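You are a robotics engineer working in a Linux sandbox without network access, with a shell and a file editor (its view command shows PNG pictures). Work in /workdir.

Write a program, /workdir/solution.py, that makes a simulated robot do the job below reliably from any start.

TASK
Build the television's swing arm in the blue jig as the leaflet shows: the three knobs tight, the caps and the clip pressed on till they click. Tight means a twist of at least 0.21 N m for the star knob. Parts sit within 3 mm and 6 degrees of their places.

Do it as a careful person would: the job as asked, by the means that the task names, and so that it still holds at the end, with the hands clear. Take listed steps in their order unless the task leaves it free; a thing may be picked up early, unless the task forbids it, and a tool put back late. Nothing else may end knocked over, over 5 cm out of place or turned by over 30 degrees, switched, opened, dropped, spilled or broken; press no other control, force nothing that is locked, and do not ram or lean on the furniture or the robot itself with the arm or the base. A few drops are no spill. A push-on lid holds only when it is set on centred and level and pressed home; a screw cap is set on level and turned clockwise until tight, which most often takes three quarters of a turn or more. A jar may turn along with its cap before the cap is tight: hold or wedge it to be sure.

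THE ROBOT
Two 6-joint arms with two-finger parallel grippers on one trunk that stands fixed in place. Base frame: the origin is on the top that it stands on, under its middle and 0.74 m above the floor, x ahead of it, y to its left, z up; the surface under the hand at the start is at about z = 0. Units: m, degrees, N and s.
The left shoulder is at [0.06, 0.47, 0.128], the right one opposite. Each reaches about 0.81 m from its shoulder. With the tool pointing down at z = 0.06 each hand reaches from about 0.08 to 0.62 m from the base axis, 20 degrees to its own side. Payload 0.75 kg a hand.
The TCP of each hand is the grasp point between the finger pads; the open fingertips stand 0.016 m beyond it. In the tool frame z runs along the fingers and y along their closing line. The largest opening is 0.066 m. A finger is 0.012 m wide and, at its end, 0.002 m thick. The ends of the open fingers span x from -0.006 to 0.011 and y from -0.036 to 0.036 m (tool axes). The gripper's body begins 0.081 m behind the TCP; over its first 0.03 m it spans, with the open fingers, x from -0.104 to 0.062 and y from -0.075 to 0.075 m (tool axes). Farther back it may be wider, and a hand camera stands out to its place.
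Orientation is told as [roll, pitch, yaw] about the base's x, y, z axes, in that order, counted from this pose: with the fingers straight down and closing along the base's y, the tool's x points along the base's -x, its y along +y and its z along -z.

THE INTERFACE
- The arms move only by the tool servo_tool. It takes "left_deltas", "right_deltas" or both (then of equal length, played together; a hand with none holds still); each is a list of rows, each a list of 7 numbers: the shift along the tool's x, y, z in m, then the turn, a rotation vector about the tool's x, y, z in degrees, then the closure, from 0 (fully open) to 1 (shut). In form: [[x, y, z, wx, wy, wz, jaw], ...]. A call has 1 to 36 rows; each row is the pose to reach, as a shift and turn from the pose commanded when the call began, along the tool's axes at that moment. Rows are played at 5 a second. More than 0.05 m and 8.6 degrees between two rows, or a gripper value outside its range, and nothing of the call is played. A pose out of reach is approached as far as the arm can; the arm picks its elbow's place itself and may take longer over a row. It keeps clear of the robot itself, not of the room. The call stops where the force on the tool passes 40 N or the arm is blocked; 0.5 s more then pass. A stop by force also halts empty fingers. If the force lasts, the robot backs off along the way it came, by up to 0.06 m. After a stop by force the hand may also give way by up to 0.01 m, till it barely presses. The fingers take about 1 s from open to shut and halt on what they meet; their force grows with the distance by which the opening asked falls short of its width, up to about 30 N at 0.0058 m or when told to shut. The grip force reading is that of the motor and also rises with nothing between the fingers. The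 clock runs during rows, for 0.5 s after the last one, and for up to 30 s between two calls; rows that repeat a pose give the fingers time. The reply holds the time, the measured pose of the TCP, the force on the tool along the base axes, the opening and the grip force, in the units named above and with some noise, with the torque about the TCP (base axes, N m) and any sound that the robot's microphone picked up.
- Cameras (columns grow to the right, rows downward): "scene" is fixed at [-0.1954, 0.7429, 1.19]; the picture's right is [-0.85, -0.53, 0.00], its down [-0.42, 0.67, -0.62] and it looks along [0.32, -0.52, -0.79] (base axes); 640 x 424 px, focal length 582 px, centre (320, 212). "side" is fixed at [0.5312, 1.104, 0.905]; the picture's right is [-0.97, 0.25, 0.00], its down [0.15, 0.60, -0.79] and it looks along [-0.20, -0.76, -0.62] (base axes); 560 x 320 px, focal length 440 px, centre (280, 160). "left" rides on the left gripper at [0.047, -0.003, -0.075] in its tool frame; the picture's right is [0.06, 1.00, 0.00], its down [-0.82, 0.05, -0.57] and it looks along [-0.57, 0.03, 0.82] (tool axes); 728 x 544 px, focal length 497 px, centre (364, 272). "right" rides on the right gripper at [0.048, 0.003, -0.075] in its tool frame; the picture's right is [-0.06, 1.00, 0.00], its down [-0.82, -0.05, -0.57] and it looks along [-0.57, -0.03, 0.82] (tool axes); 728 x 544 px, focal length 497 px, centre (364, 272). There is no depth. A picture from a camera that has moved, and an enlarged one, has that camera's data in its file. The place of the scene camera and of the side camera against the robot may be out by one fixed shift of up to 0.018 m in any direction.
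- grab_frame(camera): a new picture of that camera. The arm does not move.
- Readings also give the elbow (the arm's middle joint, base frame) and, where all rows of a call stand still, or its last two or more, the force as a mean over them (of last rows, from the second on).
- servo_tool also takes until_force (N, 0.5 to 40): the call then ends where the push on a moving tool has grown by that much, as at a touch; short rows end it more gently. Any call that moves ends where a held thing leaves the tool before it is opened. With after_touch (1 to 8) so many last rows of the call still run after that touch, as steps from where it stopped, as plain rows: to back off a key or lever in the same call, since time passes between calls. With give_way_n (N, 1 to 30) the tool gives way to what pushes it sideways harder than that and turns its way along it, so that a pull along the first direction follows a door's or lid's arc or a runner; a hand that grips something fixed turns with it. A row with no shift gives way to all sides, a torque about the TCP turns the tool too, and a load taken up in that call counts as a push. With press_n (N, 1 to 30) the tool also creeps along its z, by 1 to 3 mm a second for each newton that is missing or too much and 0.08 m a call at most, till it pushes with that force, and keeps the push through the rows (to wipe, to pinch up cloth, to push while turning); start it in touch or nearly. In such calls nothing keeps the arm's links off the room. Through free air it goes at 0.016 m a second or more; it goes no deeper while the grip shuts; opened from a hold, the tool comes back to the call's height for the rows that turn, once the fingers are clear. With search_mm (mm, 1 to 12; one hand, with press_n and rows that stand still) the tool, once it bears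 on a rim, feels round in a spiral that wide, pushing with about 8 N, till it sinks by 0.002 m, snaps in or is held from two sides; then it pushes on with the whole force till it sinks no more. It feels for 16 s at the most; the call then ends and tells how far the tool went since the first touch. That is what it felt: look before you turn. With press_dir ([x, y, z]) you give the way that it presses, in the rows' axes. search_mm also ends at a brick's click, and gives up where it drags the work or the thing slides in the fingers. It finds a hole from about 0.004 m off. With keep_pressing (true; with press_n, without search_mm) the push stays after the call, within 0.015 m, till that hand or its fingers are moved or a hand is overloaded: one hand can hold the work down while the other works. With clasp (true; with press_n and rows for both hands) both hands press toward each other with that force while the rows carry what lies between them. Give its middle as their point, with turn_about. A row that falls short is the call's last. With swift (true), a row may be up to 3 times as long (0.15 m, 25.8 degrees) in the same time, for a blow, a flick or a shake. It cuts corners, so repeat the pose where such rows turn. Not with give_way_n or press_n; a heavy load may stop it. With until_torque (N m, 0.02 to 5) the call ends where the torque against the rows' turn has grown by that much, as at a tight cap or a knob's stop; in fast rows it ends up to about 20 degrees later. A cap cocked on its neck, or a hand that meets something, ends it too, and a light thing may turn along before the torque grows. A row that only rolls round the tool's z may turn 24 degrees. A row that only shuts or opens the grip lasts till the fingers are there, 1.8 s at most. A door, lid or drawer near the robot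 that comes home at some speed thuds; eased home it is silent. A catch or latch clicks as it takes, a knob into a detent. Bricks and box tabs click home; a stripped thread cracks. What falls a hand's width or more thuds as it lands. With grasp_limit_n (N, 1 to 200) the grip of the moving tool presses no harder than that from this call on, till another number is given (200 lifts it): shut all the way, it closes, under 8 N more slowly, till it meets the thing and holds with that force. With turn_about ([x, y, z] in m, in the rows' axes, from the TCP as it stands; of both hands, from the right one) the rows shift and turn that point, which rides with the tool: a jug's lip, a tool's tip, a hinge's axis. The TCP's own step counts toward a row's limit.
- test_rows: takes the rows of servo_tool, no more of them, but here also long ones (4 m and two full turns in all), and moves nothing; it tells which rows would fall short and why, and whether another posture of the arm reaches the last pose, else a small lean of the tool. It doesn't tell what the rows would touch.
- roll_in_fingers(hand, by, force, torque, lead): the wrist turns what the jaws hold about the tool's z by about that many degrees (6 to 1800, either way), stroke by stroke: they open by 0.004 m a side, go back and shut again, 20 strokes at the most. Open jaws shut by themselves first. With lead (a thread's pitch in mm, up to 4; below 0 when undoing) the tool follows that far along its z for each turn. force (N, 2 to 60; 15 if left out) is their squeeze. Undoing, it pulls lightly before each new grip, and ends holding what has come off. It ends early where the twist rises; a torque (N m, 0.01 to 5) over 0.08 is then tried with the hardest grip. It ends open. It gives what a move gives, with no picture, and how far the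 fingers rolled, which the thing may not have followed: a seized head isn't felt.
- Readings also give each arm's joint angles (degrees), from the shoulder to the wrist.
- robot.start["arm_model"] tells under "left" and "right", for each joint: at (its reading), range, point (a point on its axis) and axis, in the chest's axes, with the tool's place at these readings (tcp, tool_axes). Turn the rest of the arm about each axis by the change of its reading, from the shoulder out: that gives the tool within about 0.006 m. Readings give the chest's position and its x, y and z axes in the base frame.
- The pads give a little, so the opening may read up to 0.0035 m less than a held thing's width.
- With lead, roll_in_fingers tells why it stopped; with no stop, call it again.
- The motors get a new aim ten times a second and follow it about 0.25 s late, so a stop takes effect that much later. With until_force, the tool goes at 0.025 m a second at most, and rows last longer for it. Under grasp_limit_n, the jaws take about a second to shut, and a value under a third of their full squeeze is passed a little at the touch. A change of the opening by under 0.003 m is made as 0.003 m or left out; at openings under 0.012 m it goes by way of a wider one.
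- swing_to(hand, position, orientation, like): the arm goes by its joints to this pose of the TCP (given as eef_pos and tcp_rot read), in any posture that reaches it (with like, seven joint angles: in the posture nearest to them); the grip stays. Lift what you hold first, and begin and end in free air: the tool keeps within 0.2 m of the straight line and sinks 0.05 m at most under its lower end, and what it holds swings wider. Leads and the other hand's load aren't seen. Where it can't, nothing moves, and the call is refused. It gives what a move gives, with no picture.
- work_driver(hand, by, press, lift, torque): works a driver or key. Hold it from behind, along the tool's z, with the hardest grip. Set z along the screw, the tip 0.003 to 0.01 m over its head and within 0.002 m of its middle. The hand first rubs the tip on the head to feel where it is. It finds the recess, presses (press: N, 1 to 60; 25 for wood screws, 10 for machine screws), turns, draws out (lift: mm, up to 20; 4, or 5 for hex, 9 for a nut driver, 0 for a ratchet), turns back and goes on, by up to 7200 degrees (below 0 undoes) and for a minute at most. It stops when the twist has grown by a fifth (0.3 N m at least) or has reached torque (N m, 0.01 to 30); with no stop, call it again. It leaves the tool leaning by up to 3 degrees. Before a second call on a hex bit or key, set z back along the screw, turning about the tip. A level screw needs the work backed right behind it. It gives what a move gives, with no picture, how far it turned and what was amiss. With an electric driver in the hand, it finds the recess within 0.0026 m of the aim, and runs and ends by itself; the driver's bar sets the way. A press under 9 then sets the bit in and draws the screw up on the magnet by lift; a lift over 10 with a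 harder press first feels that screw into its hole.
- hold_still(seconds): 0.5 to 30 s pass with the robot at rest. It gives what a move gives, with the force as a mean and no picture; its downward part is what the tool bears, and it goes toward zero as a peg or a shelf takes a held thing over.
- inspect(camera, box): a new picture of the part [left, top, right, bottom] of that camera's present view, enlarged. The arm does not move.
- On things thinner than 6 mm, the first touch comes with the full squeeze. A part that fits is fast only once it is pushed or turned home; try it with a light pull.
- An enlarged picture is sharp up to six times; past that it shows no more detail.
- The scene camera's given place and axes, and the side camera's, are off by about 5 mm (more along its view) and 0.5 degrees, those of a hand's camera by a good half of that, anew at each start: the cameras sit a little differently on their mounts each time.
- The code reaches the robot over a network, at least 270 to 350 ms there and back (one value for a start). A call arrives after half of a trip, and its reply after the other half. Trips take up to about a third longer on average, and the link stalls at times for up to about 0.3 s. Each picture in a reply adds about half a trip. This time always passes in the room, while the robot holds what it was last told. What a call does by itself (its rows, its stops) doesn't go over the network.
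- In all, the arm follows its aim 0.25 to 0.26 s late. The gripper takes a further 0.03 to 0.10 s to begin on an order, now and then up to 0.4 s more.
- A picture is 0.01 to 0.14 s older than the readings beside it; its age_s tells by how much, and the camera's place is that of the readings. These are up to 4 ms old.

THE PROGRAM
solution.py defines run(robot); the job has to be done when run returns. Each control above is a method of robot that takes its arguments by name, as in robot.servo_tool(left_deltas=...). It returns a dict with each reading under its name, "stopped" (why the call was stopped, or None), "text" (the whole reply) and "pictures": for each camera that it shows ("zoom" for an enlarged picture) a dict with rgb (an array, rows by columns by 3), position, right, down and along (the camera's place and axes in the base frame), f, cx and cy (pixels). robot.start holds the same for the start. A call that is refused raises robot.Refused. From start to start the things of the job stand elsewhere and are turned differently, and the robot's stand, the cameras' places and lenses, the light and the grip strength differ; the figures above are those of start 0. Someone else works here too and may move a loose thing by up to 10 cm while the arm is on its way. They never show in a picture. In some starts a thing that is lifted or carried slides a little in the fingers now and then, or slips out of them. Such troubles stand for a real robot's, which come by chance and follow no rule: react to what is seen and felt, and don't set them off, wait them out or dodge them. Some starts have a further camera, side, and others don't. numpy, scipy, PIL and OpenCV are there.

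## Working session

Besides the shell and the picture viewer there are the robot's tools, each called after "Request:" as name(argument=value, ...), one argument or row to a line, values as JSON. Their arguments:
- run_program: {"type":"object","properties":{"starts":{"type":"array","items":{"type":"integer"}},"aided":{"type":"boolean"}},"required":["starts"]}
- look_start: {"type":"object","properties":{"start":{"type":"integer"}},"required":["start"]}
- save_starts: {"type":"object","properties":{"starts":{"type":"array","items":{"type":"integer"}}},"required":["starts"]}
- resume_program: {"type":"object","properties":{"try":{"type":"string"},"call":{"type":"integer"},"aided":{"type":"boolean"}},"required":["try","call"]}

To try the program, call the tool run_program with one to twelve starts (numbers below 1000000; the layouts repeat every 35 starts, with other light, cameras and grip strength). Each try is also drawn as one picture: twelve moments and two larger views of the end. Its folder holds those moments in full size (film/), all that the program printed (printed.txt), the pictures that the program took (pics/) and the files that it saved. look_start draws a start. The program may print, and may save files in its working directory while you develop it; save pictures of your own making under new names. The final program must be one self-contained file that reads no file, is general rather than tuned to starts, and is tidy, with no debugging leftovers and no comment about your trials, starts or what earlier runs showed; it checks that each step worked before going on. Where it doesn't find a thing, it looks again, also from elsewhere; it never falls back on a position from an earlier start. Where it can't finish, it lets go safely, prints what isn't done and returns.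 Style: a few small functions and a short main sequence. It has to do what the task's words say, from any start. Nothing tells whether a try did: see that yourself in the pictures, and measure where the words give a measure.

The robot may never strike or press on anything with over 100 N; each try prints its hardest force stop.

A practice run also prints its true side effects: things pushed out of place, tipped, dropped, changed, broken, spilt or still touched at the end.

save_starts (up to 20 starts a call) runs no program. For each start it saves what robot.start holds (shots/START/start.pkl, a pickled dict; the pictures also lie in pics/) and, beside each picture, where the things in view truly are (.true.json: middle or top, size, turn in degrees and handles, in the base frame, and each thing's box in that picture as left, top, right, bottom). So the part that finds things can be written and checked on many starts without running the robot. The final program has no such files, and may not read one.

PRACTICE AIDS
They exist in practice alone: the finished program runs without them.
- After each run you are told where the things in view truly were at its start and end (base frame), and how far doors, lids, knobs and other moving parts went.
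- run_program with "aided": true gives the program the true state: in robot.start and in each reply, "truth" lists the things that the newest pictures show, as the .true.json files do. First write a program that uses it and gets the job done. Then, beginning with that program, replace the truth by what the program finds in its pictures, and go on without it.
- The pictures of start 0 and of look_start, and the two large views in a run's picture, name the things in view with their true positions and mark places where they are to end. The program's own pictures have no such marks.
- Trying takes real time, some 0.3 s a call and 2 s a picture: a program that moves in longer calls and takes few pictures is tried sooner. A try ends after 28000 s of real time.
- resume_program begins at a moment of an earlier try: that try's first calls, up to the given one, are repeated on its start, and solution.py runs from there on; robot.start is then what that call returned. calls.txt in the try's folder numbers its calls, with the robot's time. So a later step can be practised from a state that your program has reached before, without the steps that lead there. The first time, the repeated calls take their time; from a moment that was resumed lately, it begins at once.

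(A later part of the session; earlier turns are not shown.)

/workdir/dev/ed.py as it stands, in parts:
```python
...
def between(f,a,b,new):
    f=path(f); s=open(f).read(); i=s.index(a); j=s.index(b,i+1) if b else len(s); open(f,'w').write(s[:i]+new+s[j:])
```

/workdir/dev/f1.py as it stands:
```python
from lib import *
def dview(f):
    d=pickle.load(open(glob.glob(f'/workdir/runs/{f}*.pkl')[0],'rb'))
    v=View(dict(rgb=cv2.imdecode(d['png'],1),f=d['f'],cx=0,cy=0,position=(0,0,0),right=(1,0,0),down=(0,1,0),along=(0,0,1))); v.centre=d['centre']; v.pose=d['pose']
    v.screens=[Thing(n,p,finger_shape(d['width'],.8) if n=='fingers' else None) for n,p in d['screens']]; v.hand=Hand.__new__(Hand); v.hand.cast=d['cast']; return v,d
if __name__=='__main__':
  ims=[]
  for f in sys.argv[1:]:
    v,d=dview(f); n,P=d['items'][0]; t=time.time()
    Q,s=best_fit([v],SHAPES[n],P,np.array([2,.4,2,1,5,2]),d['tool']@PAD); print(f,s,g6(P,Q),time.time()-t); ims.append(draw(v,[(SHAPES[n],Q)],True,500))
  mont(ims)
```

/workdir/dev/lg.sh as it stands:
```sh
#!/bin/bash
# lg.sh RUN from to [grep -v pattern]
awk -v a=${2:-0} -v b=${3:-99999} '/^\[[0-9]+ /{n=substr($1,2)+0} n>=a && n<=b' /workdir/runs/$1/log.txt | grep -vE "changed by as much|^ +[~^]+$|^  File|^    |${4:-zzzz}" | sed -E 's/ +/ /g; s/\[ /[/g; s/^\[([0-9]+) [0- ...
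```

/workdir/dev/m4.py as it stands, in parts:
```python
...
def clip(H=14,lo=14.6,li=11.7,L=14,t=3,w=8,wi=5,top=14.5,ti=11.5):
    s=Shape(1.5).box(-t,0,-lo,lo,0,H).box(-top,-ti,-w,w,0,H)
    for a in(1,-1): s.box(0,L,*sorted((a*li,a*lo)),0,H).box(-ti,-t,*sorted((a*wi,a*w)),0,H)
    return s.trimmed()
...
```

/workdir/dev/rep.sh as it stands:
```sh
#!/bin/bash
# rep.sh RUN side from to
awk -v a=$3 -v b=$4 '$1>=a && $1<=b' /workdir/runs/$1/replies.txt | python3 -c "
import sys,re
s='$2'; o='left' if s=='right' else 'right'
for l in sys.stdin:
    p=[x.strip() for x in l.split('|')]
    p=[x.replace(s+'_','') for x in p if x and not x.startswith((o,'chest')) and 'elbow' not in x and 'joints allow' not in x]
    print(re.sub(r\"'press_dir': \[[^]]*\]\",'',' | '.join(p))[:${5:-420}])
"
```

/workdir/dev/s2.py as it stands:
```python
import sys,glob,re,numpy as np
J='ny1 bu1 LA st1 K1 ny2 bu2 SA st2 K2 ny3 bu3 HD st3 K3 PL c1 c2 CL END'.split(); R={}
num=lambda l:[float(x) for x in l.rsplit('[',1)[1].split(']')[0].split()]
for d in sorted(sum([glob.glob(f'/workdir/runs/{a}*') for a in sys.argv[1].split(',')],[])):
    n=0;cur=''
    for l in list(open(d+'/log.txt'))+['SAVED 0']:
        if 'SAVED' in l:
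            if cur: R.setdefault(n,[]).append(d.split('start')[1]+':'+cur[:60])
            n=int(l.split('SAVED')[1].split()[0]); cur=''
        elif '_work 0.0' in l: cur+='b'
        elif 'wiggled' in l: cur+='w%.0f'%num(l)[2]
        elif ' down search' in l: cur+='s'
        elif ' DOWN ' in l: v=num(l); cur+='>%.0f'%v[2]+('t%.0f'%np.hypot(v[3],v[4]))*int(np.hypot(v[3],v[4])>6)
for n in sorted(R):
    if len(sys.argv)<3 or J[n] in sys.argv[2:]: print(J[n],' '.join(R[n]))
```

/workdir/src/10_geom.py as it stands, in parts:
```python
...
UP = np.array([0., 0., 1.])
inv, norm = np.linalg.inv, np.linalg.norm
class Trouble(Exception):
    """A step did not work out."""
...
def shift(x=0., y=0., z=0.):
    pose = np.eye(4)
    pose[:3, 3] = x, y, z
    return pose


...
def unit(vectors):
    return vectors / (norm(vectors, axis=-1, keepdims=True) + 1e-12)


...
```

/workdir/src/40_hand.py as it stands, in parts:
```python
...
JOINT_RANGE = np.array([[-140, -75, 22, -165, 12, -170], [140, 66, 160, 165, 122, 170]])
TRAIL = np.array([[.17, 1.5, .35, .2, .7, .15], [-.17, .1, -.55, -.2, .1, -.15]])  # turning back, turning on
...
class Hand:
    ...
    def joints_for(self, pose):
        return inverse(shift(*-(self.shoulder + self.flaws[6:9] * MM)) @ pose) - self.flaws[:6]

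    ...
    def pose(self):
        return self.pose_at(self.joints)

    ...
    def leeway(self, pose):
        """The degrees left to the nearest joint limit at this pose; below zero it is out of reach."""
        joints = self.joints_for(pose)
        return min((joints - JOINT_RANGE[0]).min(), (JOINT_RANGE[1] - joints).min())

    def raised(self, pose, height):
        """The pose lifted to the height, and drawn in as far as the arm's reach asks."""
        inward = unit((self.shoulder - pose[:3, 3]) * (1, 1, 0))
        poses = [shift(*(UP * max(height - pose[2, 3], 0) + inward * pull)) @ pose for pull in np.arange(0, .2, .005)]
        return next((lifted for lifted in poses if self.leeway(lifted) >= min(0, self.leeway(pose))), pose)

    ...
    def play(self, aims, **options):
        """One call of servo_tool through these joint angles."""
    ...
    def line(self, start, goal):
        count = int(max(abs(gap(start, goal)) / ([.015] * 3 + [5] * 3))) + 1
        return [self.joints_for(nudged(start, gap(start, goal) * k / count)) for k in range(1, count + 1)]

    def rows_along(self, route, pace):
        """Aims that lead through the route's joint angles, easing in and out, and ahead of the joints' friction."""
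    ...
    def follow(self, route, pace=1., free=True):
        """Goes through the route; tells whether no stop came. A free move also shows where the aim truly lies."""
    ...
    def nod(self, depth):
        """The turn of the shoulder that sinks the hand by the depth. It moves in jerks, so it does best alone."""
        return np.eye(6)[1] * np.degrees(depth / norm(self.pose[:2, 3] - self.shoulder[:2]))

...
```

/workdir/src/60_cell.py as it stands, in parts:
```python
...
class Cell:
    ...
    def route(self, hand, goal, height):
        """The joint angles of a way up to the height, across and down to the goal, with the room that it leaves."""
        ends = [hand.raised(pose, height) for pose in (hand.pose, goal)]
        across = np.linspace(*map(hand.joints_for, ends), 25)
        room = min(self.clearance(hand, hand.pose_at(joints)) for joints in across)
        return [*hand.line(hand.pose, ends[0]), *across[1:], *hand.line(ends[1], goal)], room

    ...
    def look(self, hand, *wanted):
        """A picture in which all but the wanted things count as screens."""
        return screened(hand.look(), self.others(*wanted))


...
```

```bash
cd /workdir; dev/rep.sh 029_start8 left 243 249 330; dev/lg.sh 029_start8 730 770 | cut -c1-160;  dev/rep.sh 029_start8 right 741 745 330; python3 dev/s2.py 029; python3 dev/e1.py 029 | tail -50
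```

```text
243 servo_tool {'deltas': 10} clock: 541.1 | eef_pos: [0.3342, 0.2048, 0.1117] | tcp_rot: [-0.6, -0.8, -45.8] | ft_force: [10.4, -10.9, 0.4] | moment: [0.19, 0.31, 0.02] | width: 0.0297 | grasp_force: 23.3 | joint angles: [43.8, 7.5, 0.0, 103.3, 0.6, 68.5, -2.4]
244 servo_tool {'deltas': 2} clock: 542.3 | eef_pos: [0.3349, 0.205, 0.1123] | tcp_rot: [-0.1, -1.3, -45.9] | ft_force: [9.8, -8.3, 1.3] | moment: [0.24, 0.33, -0.02] | width: 0.0297 | grasp_force: 23.1 | joint angles: [43.9, 7.2, 0.0, 103.6, 0.1, 68.0, -2.0]
245 servo_tool {'deltas': 5} clock: 544.1 | eef_pos: [0.3338, 0.2051, 0.1069] | tcp_rot: [0.3, -1.6, -45.5] | ft_force: [-0.3, 0.5, 2.8] | moment: [0.0, -0.11, 0.0] | width: 0.0297 | grasp_force: 23.3 | joint angles: [44.2, 7.2, 0.0, 104.6, -0.3, 66.6, -1.3]
246 servo_tool {'deltas': 3} clock: 545.6 | eef_pos: [0.3327, 0.206, 0.1025] | tcp_rot: [0.3, -1.1, -45.6] | ft_force: [1.4, 0.9, 5.3] | moment: [0.24, 0.26, -0.03] | width: 0.0297 | grasp_force: 23.5 | joint angles: [44.2, 7.7, 0.0, 104.9, -0.3, 66.4, -1.3]
247 servo_tool {'deltas': 1} clock: 546.6 | eef_pos: [0.3328, 0.2059, 0.1006] | tcp_rot: [0.3, -0.8, -45.6] | ft_force: [-0.1, 2.1, 3.4] | moment: [0.14, 0.12, -0.03] | width: 0.0297 | grasp_force: 23.1 | joint angles: [44.2, 8.0, 0.0, 104.9, -0.3, 66.4, -1.3]
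248 servo_tool {'deltas': 30} clock: 553.4 | eef_pos: [0.3313, 0.2068, 0.0992] | tcp_rot: [0.3, -0.2, -45.3] | ft_force: [-4.4, 3.9, 10.7] | moment: [0.23, 0.28, 0.0] | width: 0.0297 | grasp_force: 23.0 | joint angles: [44.3, 8.1, 0.0, 105.0, -0.3, 66.7, -1.0]
249 servo_tool {'deltas': 15, 'press_n': 2, , 'search_mm': 4} clock: 571.0 | eef_pos: [0.3296, 0.2097, 0.0915] | tcp_rot: [1.0, -0.5, -45.3] | ft_force: [0.1, 0.0, 1.2] | mean force: [2.18, -2.41, 7.68] | moment: [-0.11, -0.22, -0.01] | width: 0.0294 | grasp_force: 23.2 | joint angles: [44.5, 8.0, 0.0, 106.8, -1.1, 64.7, -0.4] |
731 a_stack 0.4729 [-7.7 -3.1 0.2 -0.6 0.2 -3.6]
731 b_sits 0.8225 [-0.8 -0.9 4.8 2. -4.3 1.7] [0.82, 0.82, 0.32]
731 TRUE swivel head [0.335, -0.045, 0.121] -139.0 tilt 8 [0.096, 0.146] ERR [-9.2 -4.3 2.6]
731 SAVED 13 built
731 step steel washer right -0.49 final [0.343 -0.333 0.018] 0.1436 [0.359 -0.027 0.121] 0.0 [54.325 40.361 46.085 2.282 95.531 31.296]
734 a_take 0.818 [-4.7 -3.3 0.7 0.1 -0. 3. ]
736 stage [-0.6 -1. 4.8 0.1 0.1 0.3]
738 width 0.027 [-0.3 -1.2 -1. 0.1 0.1 0.1]
739 tool 16.9267 0.1083 0.0032
739 vantage [(20, -18, 1.78)]
742 a_held 0.9098 [-1.2 -0. 0.5 -0. 0.2 0. ]
742 TRUE steel washer [0.389, -0.034, 0.162] 89.0 tilt 0 [0.16, 0.164] 
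742 tool 17.8334 0.1832 0.0037
742 b_work 0.2837 [-4.9 -1.8 0. -0.5 -0.1 2.3]
744 STOPPED  the force on the tool passed its limit at 40 N (the readings are from after the stop)
744 TROUBLE the steel washer is held up above its post
744 let go steel washer -0.0003
746 a_held 0.8578 [-0. 0. -0.2 -0.6 -0.7 0. ]
746 TRUE steel washer [0.168, 0.001, 0.051] 146.0 tilt 2 [0.049, 0.054] 
748 stage [0. -0. 5.9 0.1 -0.2 -0. ]
751 laid [-0.1 0.3 0.3 0.4 -0.1 -0. ]
753 step steel washer right -0.49 final [0.17 0. 0. ] 0.0 [0.359 -0.027 0.121] 0.0 [54.41 40.469 45.891 2.282 95.617 11.381]
755 a_take 0.8341 [1.1 0.2 -0.7 0.1 -0.1 -0. ]
757 stage [0.9 -0.6 5. -0. -0.1 0.2]
759 width 0.027 [2.4 -0.9 0.4 -0.1 -0.2 0.2]
760 tool 15.4372 0.2199 0.0046
760 vantage [(-60, 0, 1.73)]
762 a_held 0.8676 [0.2 0. 0.1 -0.2 0.9 -0. ]
762 TRUE steel washer [0.316, -0.066, 0.164] 110.0 tilt 1 [0.162, 0.166] 
762 tool 17.567 0.8699 0.0045
762 b_work 0.368 [-6.5 -1.3 0.8 0.2 -0.2 -0.2]
766 stage [0. 0.7 6.6 0.2 -0.1 0. ]
768 wiggled [-0. 0.2 -0.8 -0.4 0.2 0.3]
769 STOPPED  it sank and bears again, or is held from two sides
769 pressed [351.889 -28.966 136.096] [3.2 4.8 4.4] [5.09, 7.63, 6.64]
769 down search [-2.4 -2.6 -1. -1. 0.5 0.4]
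770 a_held 0.8381 [-0. 0.1 0. -0.3 0.6 0. ]
770 TRUE steel washer [0.351, -0.031, 0.124] 111.0 tilt 1 [0.121, 0.126] 
770 DOWN steel washer [-2. -2.7 -0.7 -1.2 1.1 0.4]
741 servo_tool {'deltas': 6} clock: 1822.3 | eef_pos: [0.3912, -0.0406, 0.1748] | tcp_rot: [1.0, 3.1, 23.9] | ft_force: [1.4, 1.4, 4.3] | moment: [-0.31, 0.16, 0.01] | width: 0.027 | grasp_force: 23.3 | joint angles: [51.5, 48.9, 0.0, 22.8, 2.4, 110.6, 28.4] | stops so far: 1, the hardest at 46 N
742 grab_frame {'camera': 'right'} taken
743 servo_tool {'deltas': 19} clock: 1827.8 | eef_pos: [0.3713, -0.0355, 0.1507] | tcp_rot: [0.3, 3.2, 22.2] | ft_force: [26.1, 28.5, 6.2] | moment: [-0.21, 0.17, -0.04] | width: 0.027 | grasp_force: 23.0 | joint angles: [53.7, 42.5, 0.0, 39.7, 2.0, 100.5, 31.8] | stops so far: 1, the hardest at 46 N
744 servo_tool {'deltas': 6} clock: 1829.4 | eef_pos: [0.3715, -0.0357, 0.151] | tcp_rot: [0.1, 3.0, 22.2] | ft_force: [1.2, 2.1, 0.8] | moment: [-0.2, 0.17, 0.0] | width: 0.027 | grasp_force: 23.2 | joint angles: [53.7, 42.3, 0.0, 40.0, 1.7, 100.3, 31.8] | stops so far: 2, the hardest at 46 N | stopped in row 4 (right hand): th
745 servo_tool {'deltas': 21} clock: 1834.6 | eef_pos: [0.1715, -0.0073, 0.0639] | tcp_rot: [2.0, 0.6, 80.1] | ft_force: [0.0, 2.1, 3.7] | moment: [-0.33, -0.03, 0.0] | width: 0.027 | grasp_force: 23.0 | joint angles: [75.6, 28.5, 0.0, 81.0, 2.1, 71.3, -5.2] | stops so far: 2, the hardest at 46 N
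ny1 1:w-5>16s>1 8:w-5>24s>1
bu1 1:w-5>12>4>2 8:w-6>14s>-4t10
LA 1:w-6>-0 8:w-5>1
st1 1:w-4>6>0 8:w-5>7>2
K1 1:w-8>8 8:w-1s>11t32w-1s>7
ny2 1:w-2>29s>4t7 8:w0s>4
bu2 1:w-8>1 8:w0s>8>1
SA 1:w1s>-0 8:w-4>20t6s>-1t7
st2 1:w6s>2 8:w-0s>2
K2 1:w-8>7 8:w-7>8
ny3 1:w-5>19s>3 8:w-4>2
bu3 1:w-1s>1 8:w-2>26s>8>2
HD 1:w-6>6>1 8:w2s>23s>9w0s>25s>3t6
st3 1:w-6>3 8:w-1s>-1
K3 1:w-5>7 8:w1s>2
PL 1:w-0s>4>4>5 8:w2s>4>4>4
c1 8:w0s>4
c2 8:w-4>10s>3
CL 8:w2s>2
nominal-true | held err | seat err | rel
ny1 2 [  0.3  -0.7  -1.0  -0.7  -0.1  -0.4   0.0  -0.1  -0.7   0.7  -0.0  -0.3   0.7] sd [  0.3   0.6   0.0]
bu1 2 [  0.3  -0.7  -1.6  -0.2  -0.3  -0.8   0.5  -0.1  -1.5   0.7   0.2  -0.7   0.7] sd [  0.8   0.1   0.3]
LA  2 [  0.5  -1.2  -0.7   1.6  -0.3  -0.9   0.0   0.1  -0.6  -1.6   0.4   0.3   0.6] sd [  1.0   0.0   0.2]
st1 2 [  0.3  -0.7  -1.0  -0.0   0.2  -0.5  -0.3  -0.2  -0.8  -0.2  -0.4  -0.4   0.6] sd [  0.5   0.5   0.0]
K1  3 [  0.3   0.9  -0.5  -0.8   0.9  -0.7  -1.3   0.5  -0.2  -0.3  -0.2   0.4   0.7] sd [  0.5   0.5   0.4]
ny2 2 [  2.0  -1.8  -0.5  -1.3  -0.3  -0.8  -1.6  -1.1  -0.6  -0.4  -0.8   0.2   0.6] sd [  0.0   0.2   0.3]
bu2 2 [  1.5  -1.3  -1.1  -1.5  -0.2  -0.5  -1.6  -0.3  -0.9  -0.1  -0.1  -0.4   0.7] sd [  0.1   0.7   0.2]
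SA  1 [ -0.1  -2.7  -1.3   1.1  -0.5  -1.3   0.6  -1.4  -1.1  -0.5  -0.9   0.2   0.6] sd [  0.0   0.0   0.0]
st2 2 [  0.5  -1.8  -0.5  -1.7   0.6  -0.8  -0.8   0.8  -0.3   0.9   0.2   0.5   0.6] sd [  0.6   0.9   0.0]
K2  2 [  2.0  -2.3  -0.0  -1.9  -0.2  -0.8  -0.6  -1.7   0.0   1.3  -1.5   0.9   0.6] sd [  0.0   0.6   0.1]
ny3 2 [  4.2   0.1  -1.0  -1.6  -1.1   0.1  -1.9  -1.4  -1.1  -0.4  -0.4  -1.2   0.6] sd [  0.5   0.9   0.3]
bu3 2 [  3.2   0.1  -0.6  -1.5  -1.0   0.7  -2.4  -0.4  -0.5  -0.8   0.6  -1.2   0.6] sd [  0.2   0.2   0.1]
HD  1 [  0.3  -3.3  -0.6  -1.4  -2.3  -0.1  -0.9  -3.9  -0.5   0.5  -1.6  -0.3   0.5] sd [  0.0   0.0   0.0]
st3 3 [  8.3   3.2  -1.0  -0.1   0.3  -0.6   2.6   0.1  -1.0   2.7  -0.1  -0.1   0.4] sd [  1.4   0.4   0.2]
K3  2 [  3.7   1.1  -0.5  -1.1  -0.2  -2.6  -0.3   0.1  -0.4   0.8   0.3   2.1   0.7] sd [  0.0   0.6   2.3]
PL  1 [  6.7   0.9  -0.5   0.9   1.0   0.9  -0.2   0.8  -0.4  -1.1  -0.3  -1.3   0.7] sd [  0.0   0.0   0.0]
```

```bash
cd /workdir; cat src/55_search.py; cat dev/ed.py; sed -n 1,30p src/25_parts.py
```

```text
# ---------------------------------------------------------------- finding the things

BENCH_GRID = np.mgrid[-680:680:6, -340:400:6, 0:1].T[0] * MM
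CLEAR, DOUBTFUL = .52, .35
FLOORS = {"jig": .0113, "board": .0076, "rack": .0058}


def lying(name, tilt):
    """The pose in which the thing lies over the origin when it is tilted so."""
    points = carry(turn(*tilt), SHAPES[name].points)
    return shift(*-(points.min(0) + points.max(0))[:2] / 2, -points[:, 2].min()) @ turn(*tilt)


def spun(shape, pose, yaw):
    """The pose turned about the upright through the shape's middle."""
    middle = shift(*carry(pose, shape.middle))
    return middle @ turn(z=yaw) @ inv(middle) @ pose


def named(things, name):
    return next(thing for thing in things if thing.name == name)


def screened(view, things):
    view.screens = view.screens[:1] + things
    return view


def likely_spots(views, colour, radius, known):
    """Where the views, taken together, show a patch of that colour and size; the clearest comes first."""
    grid = carry(named(known, "bench").pose @ at(z=4), BENCH_GRID)
    for thing in known:
        if thing.name in FLOORS:
            grid[thing.distance(grid) < 0, 2] += FLOORS[thing.name]
    votes, weights = np.zeros((2, *grid.shape[:2]))
    for view in views:
        distances = norm(grid - view.pose[:3, 3], axis=2)
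        seen = (distances < .7) & (grid[..., 0] > .02)
        seen[seen] = view.shows(grid[seen])
        seen = ndimage.binary_erosion(seen, iterations=2 if colour == "edge" else 1)
        columns, rows = view.project(grid[seen]).round().astype(int).T
        votes[seen] += view.mask(colour)[rows, columns] / distances[seen] ** 4
        weights[seen] += 1 / distances[seen] ** 4
    if colour == "edge":
        votes *= np.where(grid[..., 2] > .006, .4, 1) * (ndimage.morphological_gradient(grid[..., 2], 3) < MM)
    size = min(radius, .075) / .006
    share = np.subtract(*(ndimage.gaussian_filter(votes / (weights + 1), size * k) for k in (.58, 1.7)))
    peaks = (share == ndimage.maximum_filter(share, int(size) * 2 + 1)) & (share > .01)
    return grid[peaks][np.argsort(-share[peaks])] - .004 * UP


def colour_match(view, name, pose):
    """How well the thing's outline at this pose agrees with the patch of its colour, from 0 to 1."""
    shape, eye = SHAPES[name], view.pose[:3, 3]
    middle = carry(pose, shape.middle)
    spots = middle + np.mgrid[-1:1:30j, -1:1:30j].reshape(2, -1).T * 1.2 * shape.radius @ view.pose[:3, :2].T
    inside = shape.hides(carry(inv(pose), eye), carry(inv(pose), 2 * spots - eye)).reshape(30, 30)
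    seen = view.shows(view.ground(view.project(spots), middle[2])) & ndimage.binary_dilation(inside, iterations=4).ravel()
    columns, rows = view.project(spots[seen]).round().astype(int).T
    coloured, inside = view.mask(KINDS[name].colour)[rows, columns], inside.ravel()[seen]
    whole = .85 * inside.sum() if KINDS[name].colour == "grey" else .6 * (coloured | inside).sum()
    return min(1., (coloured & inside).sum() / (1 + whole))


def in_sight(view, shape, pose):
    """One if most of the shape is in sight, and less as more of it is screened."""
    return min(1., view.shows(carry(pose, shape.points * .9 + shape.middle * .1)).mean() / .7)


def at_rest(shape, pose, floor, known):
    """One if the shape rests on the floor, and less as it hovers or reaches into the bench or a known thing."""
    points = carry(pose, shape.edges[:, :3])
    depths = [-thing.distance(points).min() for thing in known if thing.name in ("jig", *KINDS)]
    lowest = carry(pose, shape.points)[:, 2].min()
    return np.clip(2 - max(-lowest, lowest - floor, *depths) / .008, 0, 1)


def best_views(views, spot, radius):
    """The views that show most of the ground about the spot, and from nearest."""
    ring = spot + np.r_[circle(8), circle(4) / 2] * radius + UP * .025
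    worths = np.array([view.shows(ring).mean() ** 2 / norm(spot - view.pose[:3, 3]) for view in views])
    return [views[k] for k in np.argsort(-worths)[:3] if worths[k] >= .5 * worths.max()]


def credit(views, name, pose, floor):
    """How well the views bear out the thing at this pose, each of them being a little off in its own way."""
    shape = SHAPES[name]
    fits = [fit([view], shape, slide(view, shape, pose, .007)[0], (2, 2, 1, .5, .5, 1), 2) for view in views]
    sights = np.array([in_sight(view, shape, pose) for view in views])
    colours = [colour_match(view, name, seen) for view, (seen, _) in zip(views, fits)]
    lines = np.average([score for _, score in fits], weights=sights + 1e-6)
    return lines * max(sights * colours) * at_rest(shape, pose, floor, views[0].screens)


def recognise(views, name, spot, reach, tilts):
    """The pose near the spot at which the views show the thing best, with a score. The plate may be propped up."""
    shape, kind = SHAPES[name], KINDS[name]
    views = best_views(views, spot, shape.radius * .7)
    step = 5 if shape.radius > .06 else 10 if shape.radius > .03 else 15
    tries = [slide(views[0], shape, shift(*spot) @ turn(z=yaw) @ lying(name, tilt), reach) for tilt in tilts
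             for yaw in range(0, 360 if sum(tilt) % 180 else kind.period or 1, step)]
    tries = [slide(views[0], shape, spun(shape, pose, yaw), reach / 2) for pose in leading(tries, 12)
             for yaw in (-step / 2, 0, step / 2)]
    slack = (8, 8, 6, 10, 10, 6) if name == "plate" else (5, 5, 1, .5, .5, 6)
    fits = [fit(views[:1], shape, pose, slack, 3) for pose in leading(tries, 12)]
    if name == "plate":
        views = best_views(views, carry(leading(fits, 1)[0], shape.middle), shape.radius)
        fits = [best_fit(views[:1], shape, pose, slack) for pose in leading(fits, 12)[::4]]
    alike = [view for view in views if view.hand is views[0].hand]
    poses = [fit(alike, shape, pose, slack, 3)[0] for pose in leading(fits, 4)]
    return max(((pose, credit(views, name, pose, spot[2])) for pose in poses), key=second)


def find_all(views, name, known, count, least):
    """Up to so many things of this name that the views show beside the known ones, with at least that score."""
    views, kind, finds = [screened(view, known) for view in views], KINDS[name], []
    cues = ["edge"] if kind.colour == "grey" else [kind.colour] + ["edge"] * (least < CLEAR)
    spots = [spot for cue in cues for spot in likely_spots(views, cue, SHAPES[name].radius, known)[:count + 3]]
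    for tilts, spot in itertools.product((kind.tilts[:1], kind.tilts[1:]), spots):
        if tilts and sum(score > .6 for _, score in finds) < count:
            pose, score = recognise(views, name, spot, .01 + SHAPES[name].radius * .7, tilts)
            finds = sorted(finds + [(Thing(name, pose), score)], key=second, reverse=True)
            finds = [(thing, score) for k, (thing, score) in enumerate(finds) if score > least
                     and all(norm(other.middle - thing.middle) > thing.shape.radius for other, _ in finds[:k])]
    LOG(name,[(t.middle.round(3).tolist(),round(float(s),2)) for t,s in finds])  #D
    return [thing for thing, _ in finds[:count]]


def robot_parts(hands):
    return [Thing("pole", np.eye(4))] + [Thing("arm's foot", shift(*hand.shoulder[:2])) for hand in hands]


def find_furniture(hands, views, jig):
    """The jig, the robot's feet, the bench and the leaflet that stands behind the jig."""
    things = [Thing("jig", jig), *robot_parts(hands)]
    views = [screened(view, things) for view in views]
    leaflet, behind = SHAPES["leaflet"], jig @ at(130, 215, 0, 90)
    views = best_views(views, behind[:3, 3], .15)
    tries = [slide(view, leaflet, behind @ at(0, y, 0, yaw), .06) for view in views for y in (-100, 0, 100) for yaw in range(-12, 13, 3)]
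    fits = [fit(views, leaflet, pose, (20, 20, 2, .5, 1, 3), 8) for pose, _ in sorted(tries, key=second)[-6:]]
    return things + [Thing("bench", jig @ at(145, 28)), Thing("leaflet", max(fits, key=second)[0])]


def find_washers(views, board):
    """The washers on the board's pegs: a row of white nylon ones and a row of steel ones."""
    ways = []
    for yaw in (0, 180):
        places = [(name, carry(board.pose @ turn(z=yaw), np.array([x, y, 18]) * MM)) for x in (-64, 0, 64)
                  for name, y in (("nylon washer", 32), ("steel washer", -32))]
        finds = [(name, *recognise(views, name, spot, .006, [(0, 0)])) for name, spot in places]
        ways.append(([Thing(name, pose) for name, pose, score in finds if score > .5], sum(score for *_, score in finds)))
        LOG('washers', np.round([f[2] for f in finds], 2))  #D
    return max(ways, key=second)[0]


def find_things(views, known):
    """The known things and all the loose ones that the views show: first the clear ones, then the doubtful."""
    things = list(known)
    for least, (name, kind) in itertools.product((CLEAR, DOUBTFUL), KINDS.items()):
        missing = kind.count - sum(thing.name == name for thing in things)
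        found = find_all(views, name, things, missing, least) if missing > 0 and (least == CLEAR or "washer" not in name) else []
        things += found + (find_washers(views, *found) if found and name == "board" else [])
    return things


def sub(f,a,b,c=1):
    f=path(f); s=open(f).read(); assert a in s,(f,a); open(f,'w').write(s.replace(a,b,c))
def path(f):
    import glob
    return glob.glob(f'/workdir/src/{f}_*.py')[0] if isinstance(f,int) else '/workdir/'+f
def between(f,a,b,new):
    f=path(f); s=open(f).read(); i=s.index(a); j=s.index(b,i+1) if b else len(s); open(f,'w').write(s[:i]+new+s[j:])
# ---------------------------------------------------------------- the things
# A part's origin lies on the face that it sits on, with z up as it is built in.

SIDEWAYS = turn(z=90) @ turn(x=90)
WASHER, FLANGE, LINK, BOSS, POST = 4, 3, 22, 22.5, 48.5
FIRST_SEAT = at(z=33, yaw=-14)
NEXT_SEAT = {"long arm": at(140, 0, BOSS, 40), "short arm": at(110, 0, BOSS, -76)}
STUDS, STUD_GAP, TAB = at(47, 0, BOSS), 19, 5.5
SHEET, SHEET_MIDDLE = 3.4, at(15.3, 0, 8)
CLIP_SEAT = at(70, 0, LINK + .8)


def with_post(shape, seat):
    return shape.rod(5.9, 0, 27.5, seat).rod(3.8, 27.5, POST - .5, seat)


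def jig_shape():
    shape = Shape(3).box(-64.6, 325, -82.9, 56.4, 0, 11.3).box(-64.6, -49.6, -47.5, 47.5, 11.3, 81)
    shape.box(-49.6, -45, -38, 38, 14, 78).box(-45, 0, -17.7, 17.7, 11.3, 33).rod(17.7, 11.3, 33)
    for x in (-30, 310.6):
        for y in (-69.7, 47.1):
            shape.rod(4.3, 11.3, 14.1, at(x, y))
    frame = FIRST_SEAT
    for link, out in (("long arm", 118.3), ("short arm", 88.4), ("swivel head", 27.2)):
        frame = frame @ at(z=WASHER + FLANGE)
        shape.box(-4.75, 4.75, -18.8, 18.8, 11.3 - frame[2, 3] / MM, 0, frame @ at(out))
        for side in (0, 180):
            horn = [(12.9, 0), (18.8, 0), (18.8, 11.2), (16, 11.2), (12.9, 6.2)]
            shape.prism(horn, -4.75, 4.75, frame @ at(out, yaw=side) @ SIDEWAYS)
        frame = frame @ NEXT_SEAT.get(link, np.eye(4))
```

```bash
cd /workdir/dev; cat > /tmp/e.py <<'EOF'
from ed import *
between(40,'    def raised(','    def look(','''    def raised(self, pose, height):
        """The joint angles that lift the pose to the height, drawn in and tipped as far as their ranges ask."""
        inward, start = unit((self.shoulder - pose[:3, 3]) * (1, 1, 0)), self.joints_for(pose)
        least, most = np.minimum(JOINT_RANGE[0], start), np.maximum(JOINT_RANGE[1], start)
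        ways = (self.joints_for(shift(*(UP * max(height - pose[2, 3], 0) + inward * pull)) @ pose) for pull in np.arange(0, .2, .003))
        return np.clip(next((joints for joints in ways if joints[2] >= least[2]), start), least, most)

    def ascent(self, pose, height):
        """The joint angles of the way from the pose up to the height."""
        return [self.raised(pose, level) for level in (*np.arange(pose[2, 3], height - .005, .015), height)]

    def rise(self, depth):
        return self.follow(self.ascent(self.pose, self.pose[2, 3] + depth), .5)

''')
between(40,'    def follow(','    def nod(','''    def follow(self, route, pace=1., tries=3):
        """Goes through the route; tells whether no stop came. A stretched arm's friction can pass for a push."""
        aims, lead = self.rows_along(route, pace)
        for row in range(0, len(aims), 21):
            if self.play(aims[row:row + 21])["stopped"]:
                rest = route[np.argmin(norm(route - self.joints, axis=1)):]
                return tries > 1 and self.joints[2] < 55 and self.follow(rest, pace * .7, tries - 1)
        trailing = np.isclose(-lead, TRAIL, atol=.02).any(0) & (pace < .3)
        self.aim = np.where(trailing, self.joints + lead, np.clip(self.aim, *(self.joints - TRAIL)))
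        return True

    def swing(self, goal):
        """Goes to the pose by the joints."""
        if not any(self.follow(np.linspace(self.joints, self.joints_for(goal), 13)[1:], pace) for pace in (1, .5, .3)):
            raise Trouble(f"the {self.side} arm is held up")

    def glide(self, goal):
        """Goes straight and slowly to the pose."""
        if self.leeway(goal) < -4:
            raise Trouble(f"the {self.side} hand does not reach")
        return self.follow(self.line(self.pose, goal), .2)

''')
EOF
PYTHONPATH=. python3 /tmp/e.py; cd ..; grep -n "glide(\|raised(\|follow(\|\.line(" src/*.py
```

```text
src/40_hand.py:83:    def raised(self, pose, height):
src/40_hand.py:92:        return [self.raised(pose, level) for level in (*np.arange(pose[2, 3], height - .005, .015), height)]
src/40_hand.py:95:        return self.follow(self.ascent(self.pose, self.pose[2, 3] + depth), .5)
src/40_hand.py:152:    def follow(self, route, pace=1., tries=3):
src/40_hand.py:158:                return tries > 1 and self.joints[2] < 55 and self.follow(rest, pace * .7, tries - 1)
src/40_hand.py:165:        if not any(self.follow(np.linspace(self.joints, self.joints_for(goal), 13)[1:], pace) for pace in (1, .5, .3)):
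src/40_hand.py:168:    def glide(self, goal):
src/40_hand.py:172:        return self.follow(self.line(self.pose, goal), .2)
src/40_hand.py:180:        return all(self.pose[2, 3] < height + MM or self.follow([self.joints + self.nod(self.pose[2, 3] - height)], .2)
src/40_hand.py:186:        if not all(self.glide(shift(z=height) @ top, .2) for height in heights):
src/40_hand.py:192:                self.glide(shift(*.3 * miss[:2], min(miss[2], heights[-1])) @ top, .2)
src/60_cell.py:110:        ends = [hand.raised(pose, height) for pose in (hand.pose, goal)]
src/60_cell.py:113:        return [*hand.line(hand.pose, ends[0]), *across[1:], *hand.line(ends[1], goal)], room
src/60_cell.py:126:        elif not hand.follow(route, .8):
src/70_handle.py:36:    step.hand.glide(shift(z=HOVER) @ step.hand.pose)
src/70_handle.py:60:    hand.glide(hand.raised(hand.pose, hand.pose[2, 3] + HOVER))
src/70_handle.py:117:        hand.glide(start @ shift(z=-back), .2)
src/70_handle.py:124:    hand.glide(hand.raised(hand.pose, .13), .2)
src/70_handle.py:131:    hand.glide(hand.pose @ shift(z=-HOVER), .2)
src/80_build.py:65:            hand.glide(step.end @ at(out, 0, 22) @ inv(tipped), .2, out > 0)
src/80_build.py:139:            hand.glide(shift(z=.012) @ hand.pose, .2)
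src/80_build.py:199:    hand.glide(hand.raised(hand.pose, hand.pose[2, 3] + HOVER))
```

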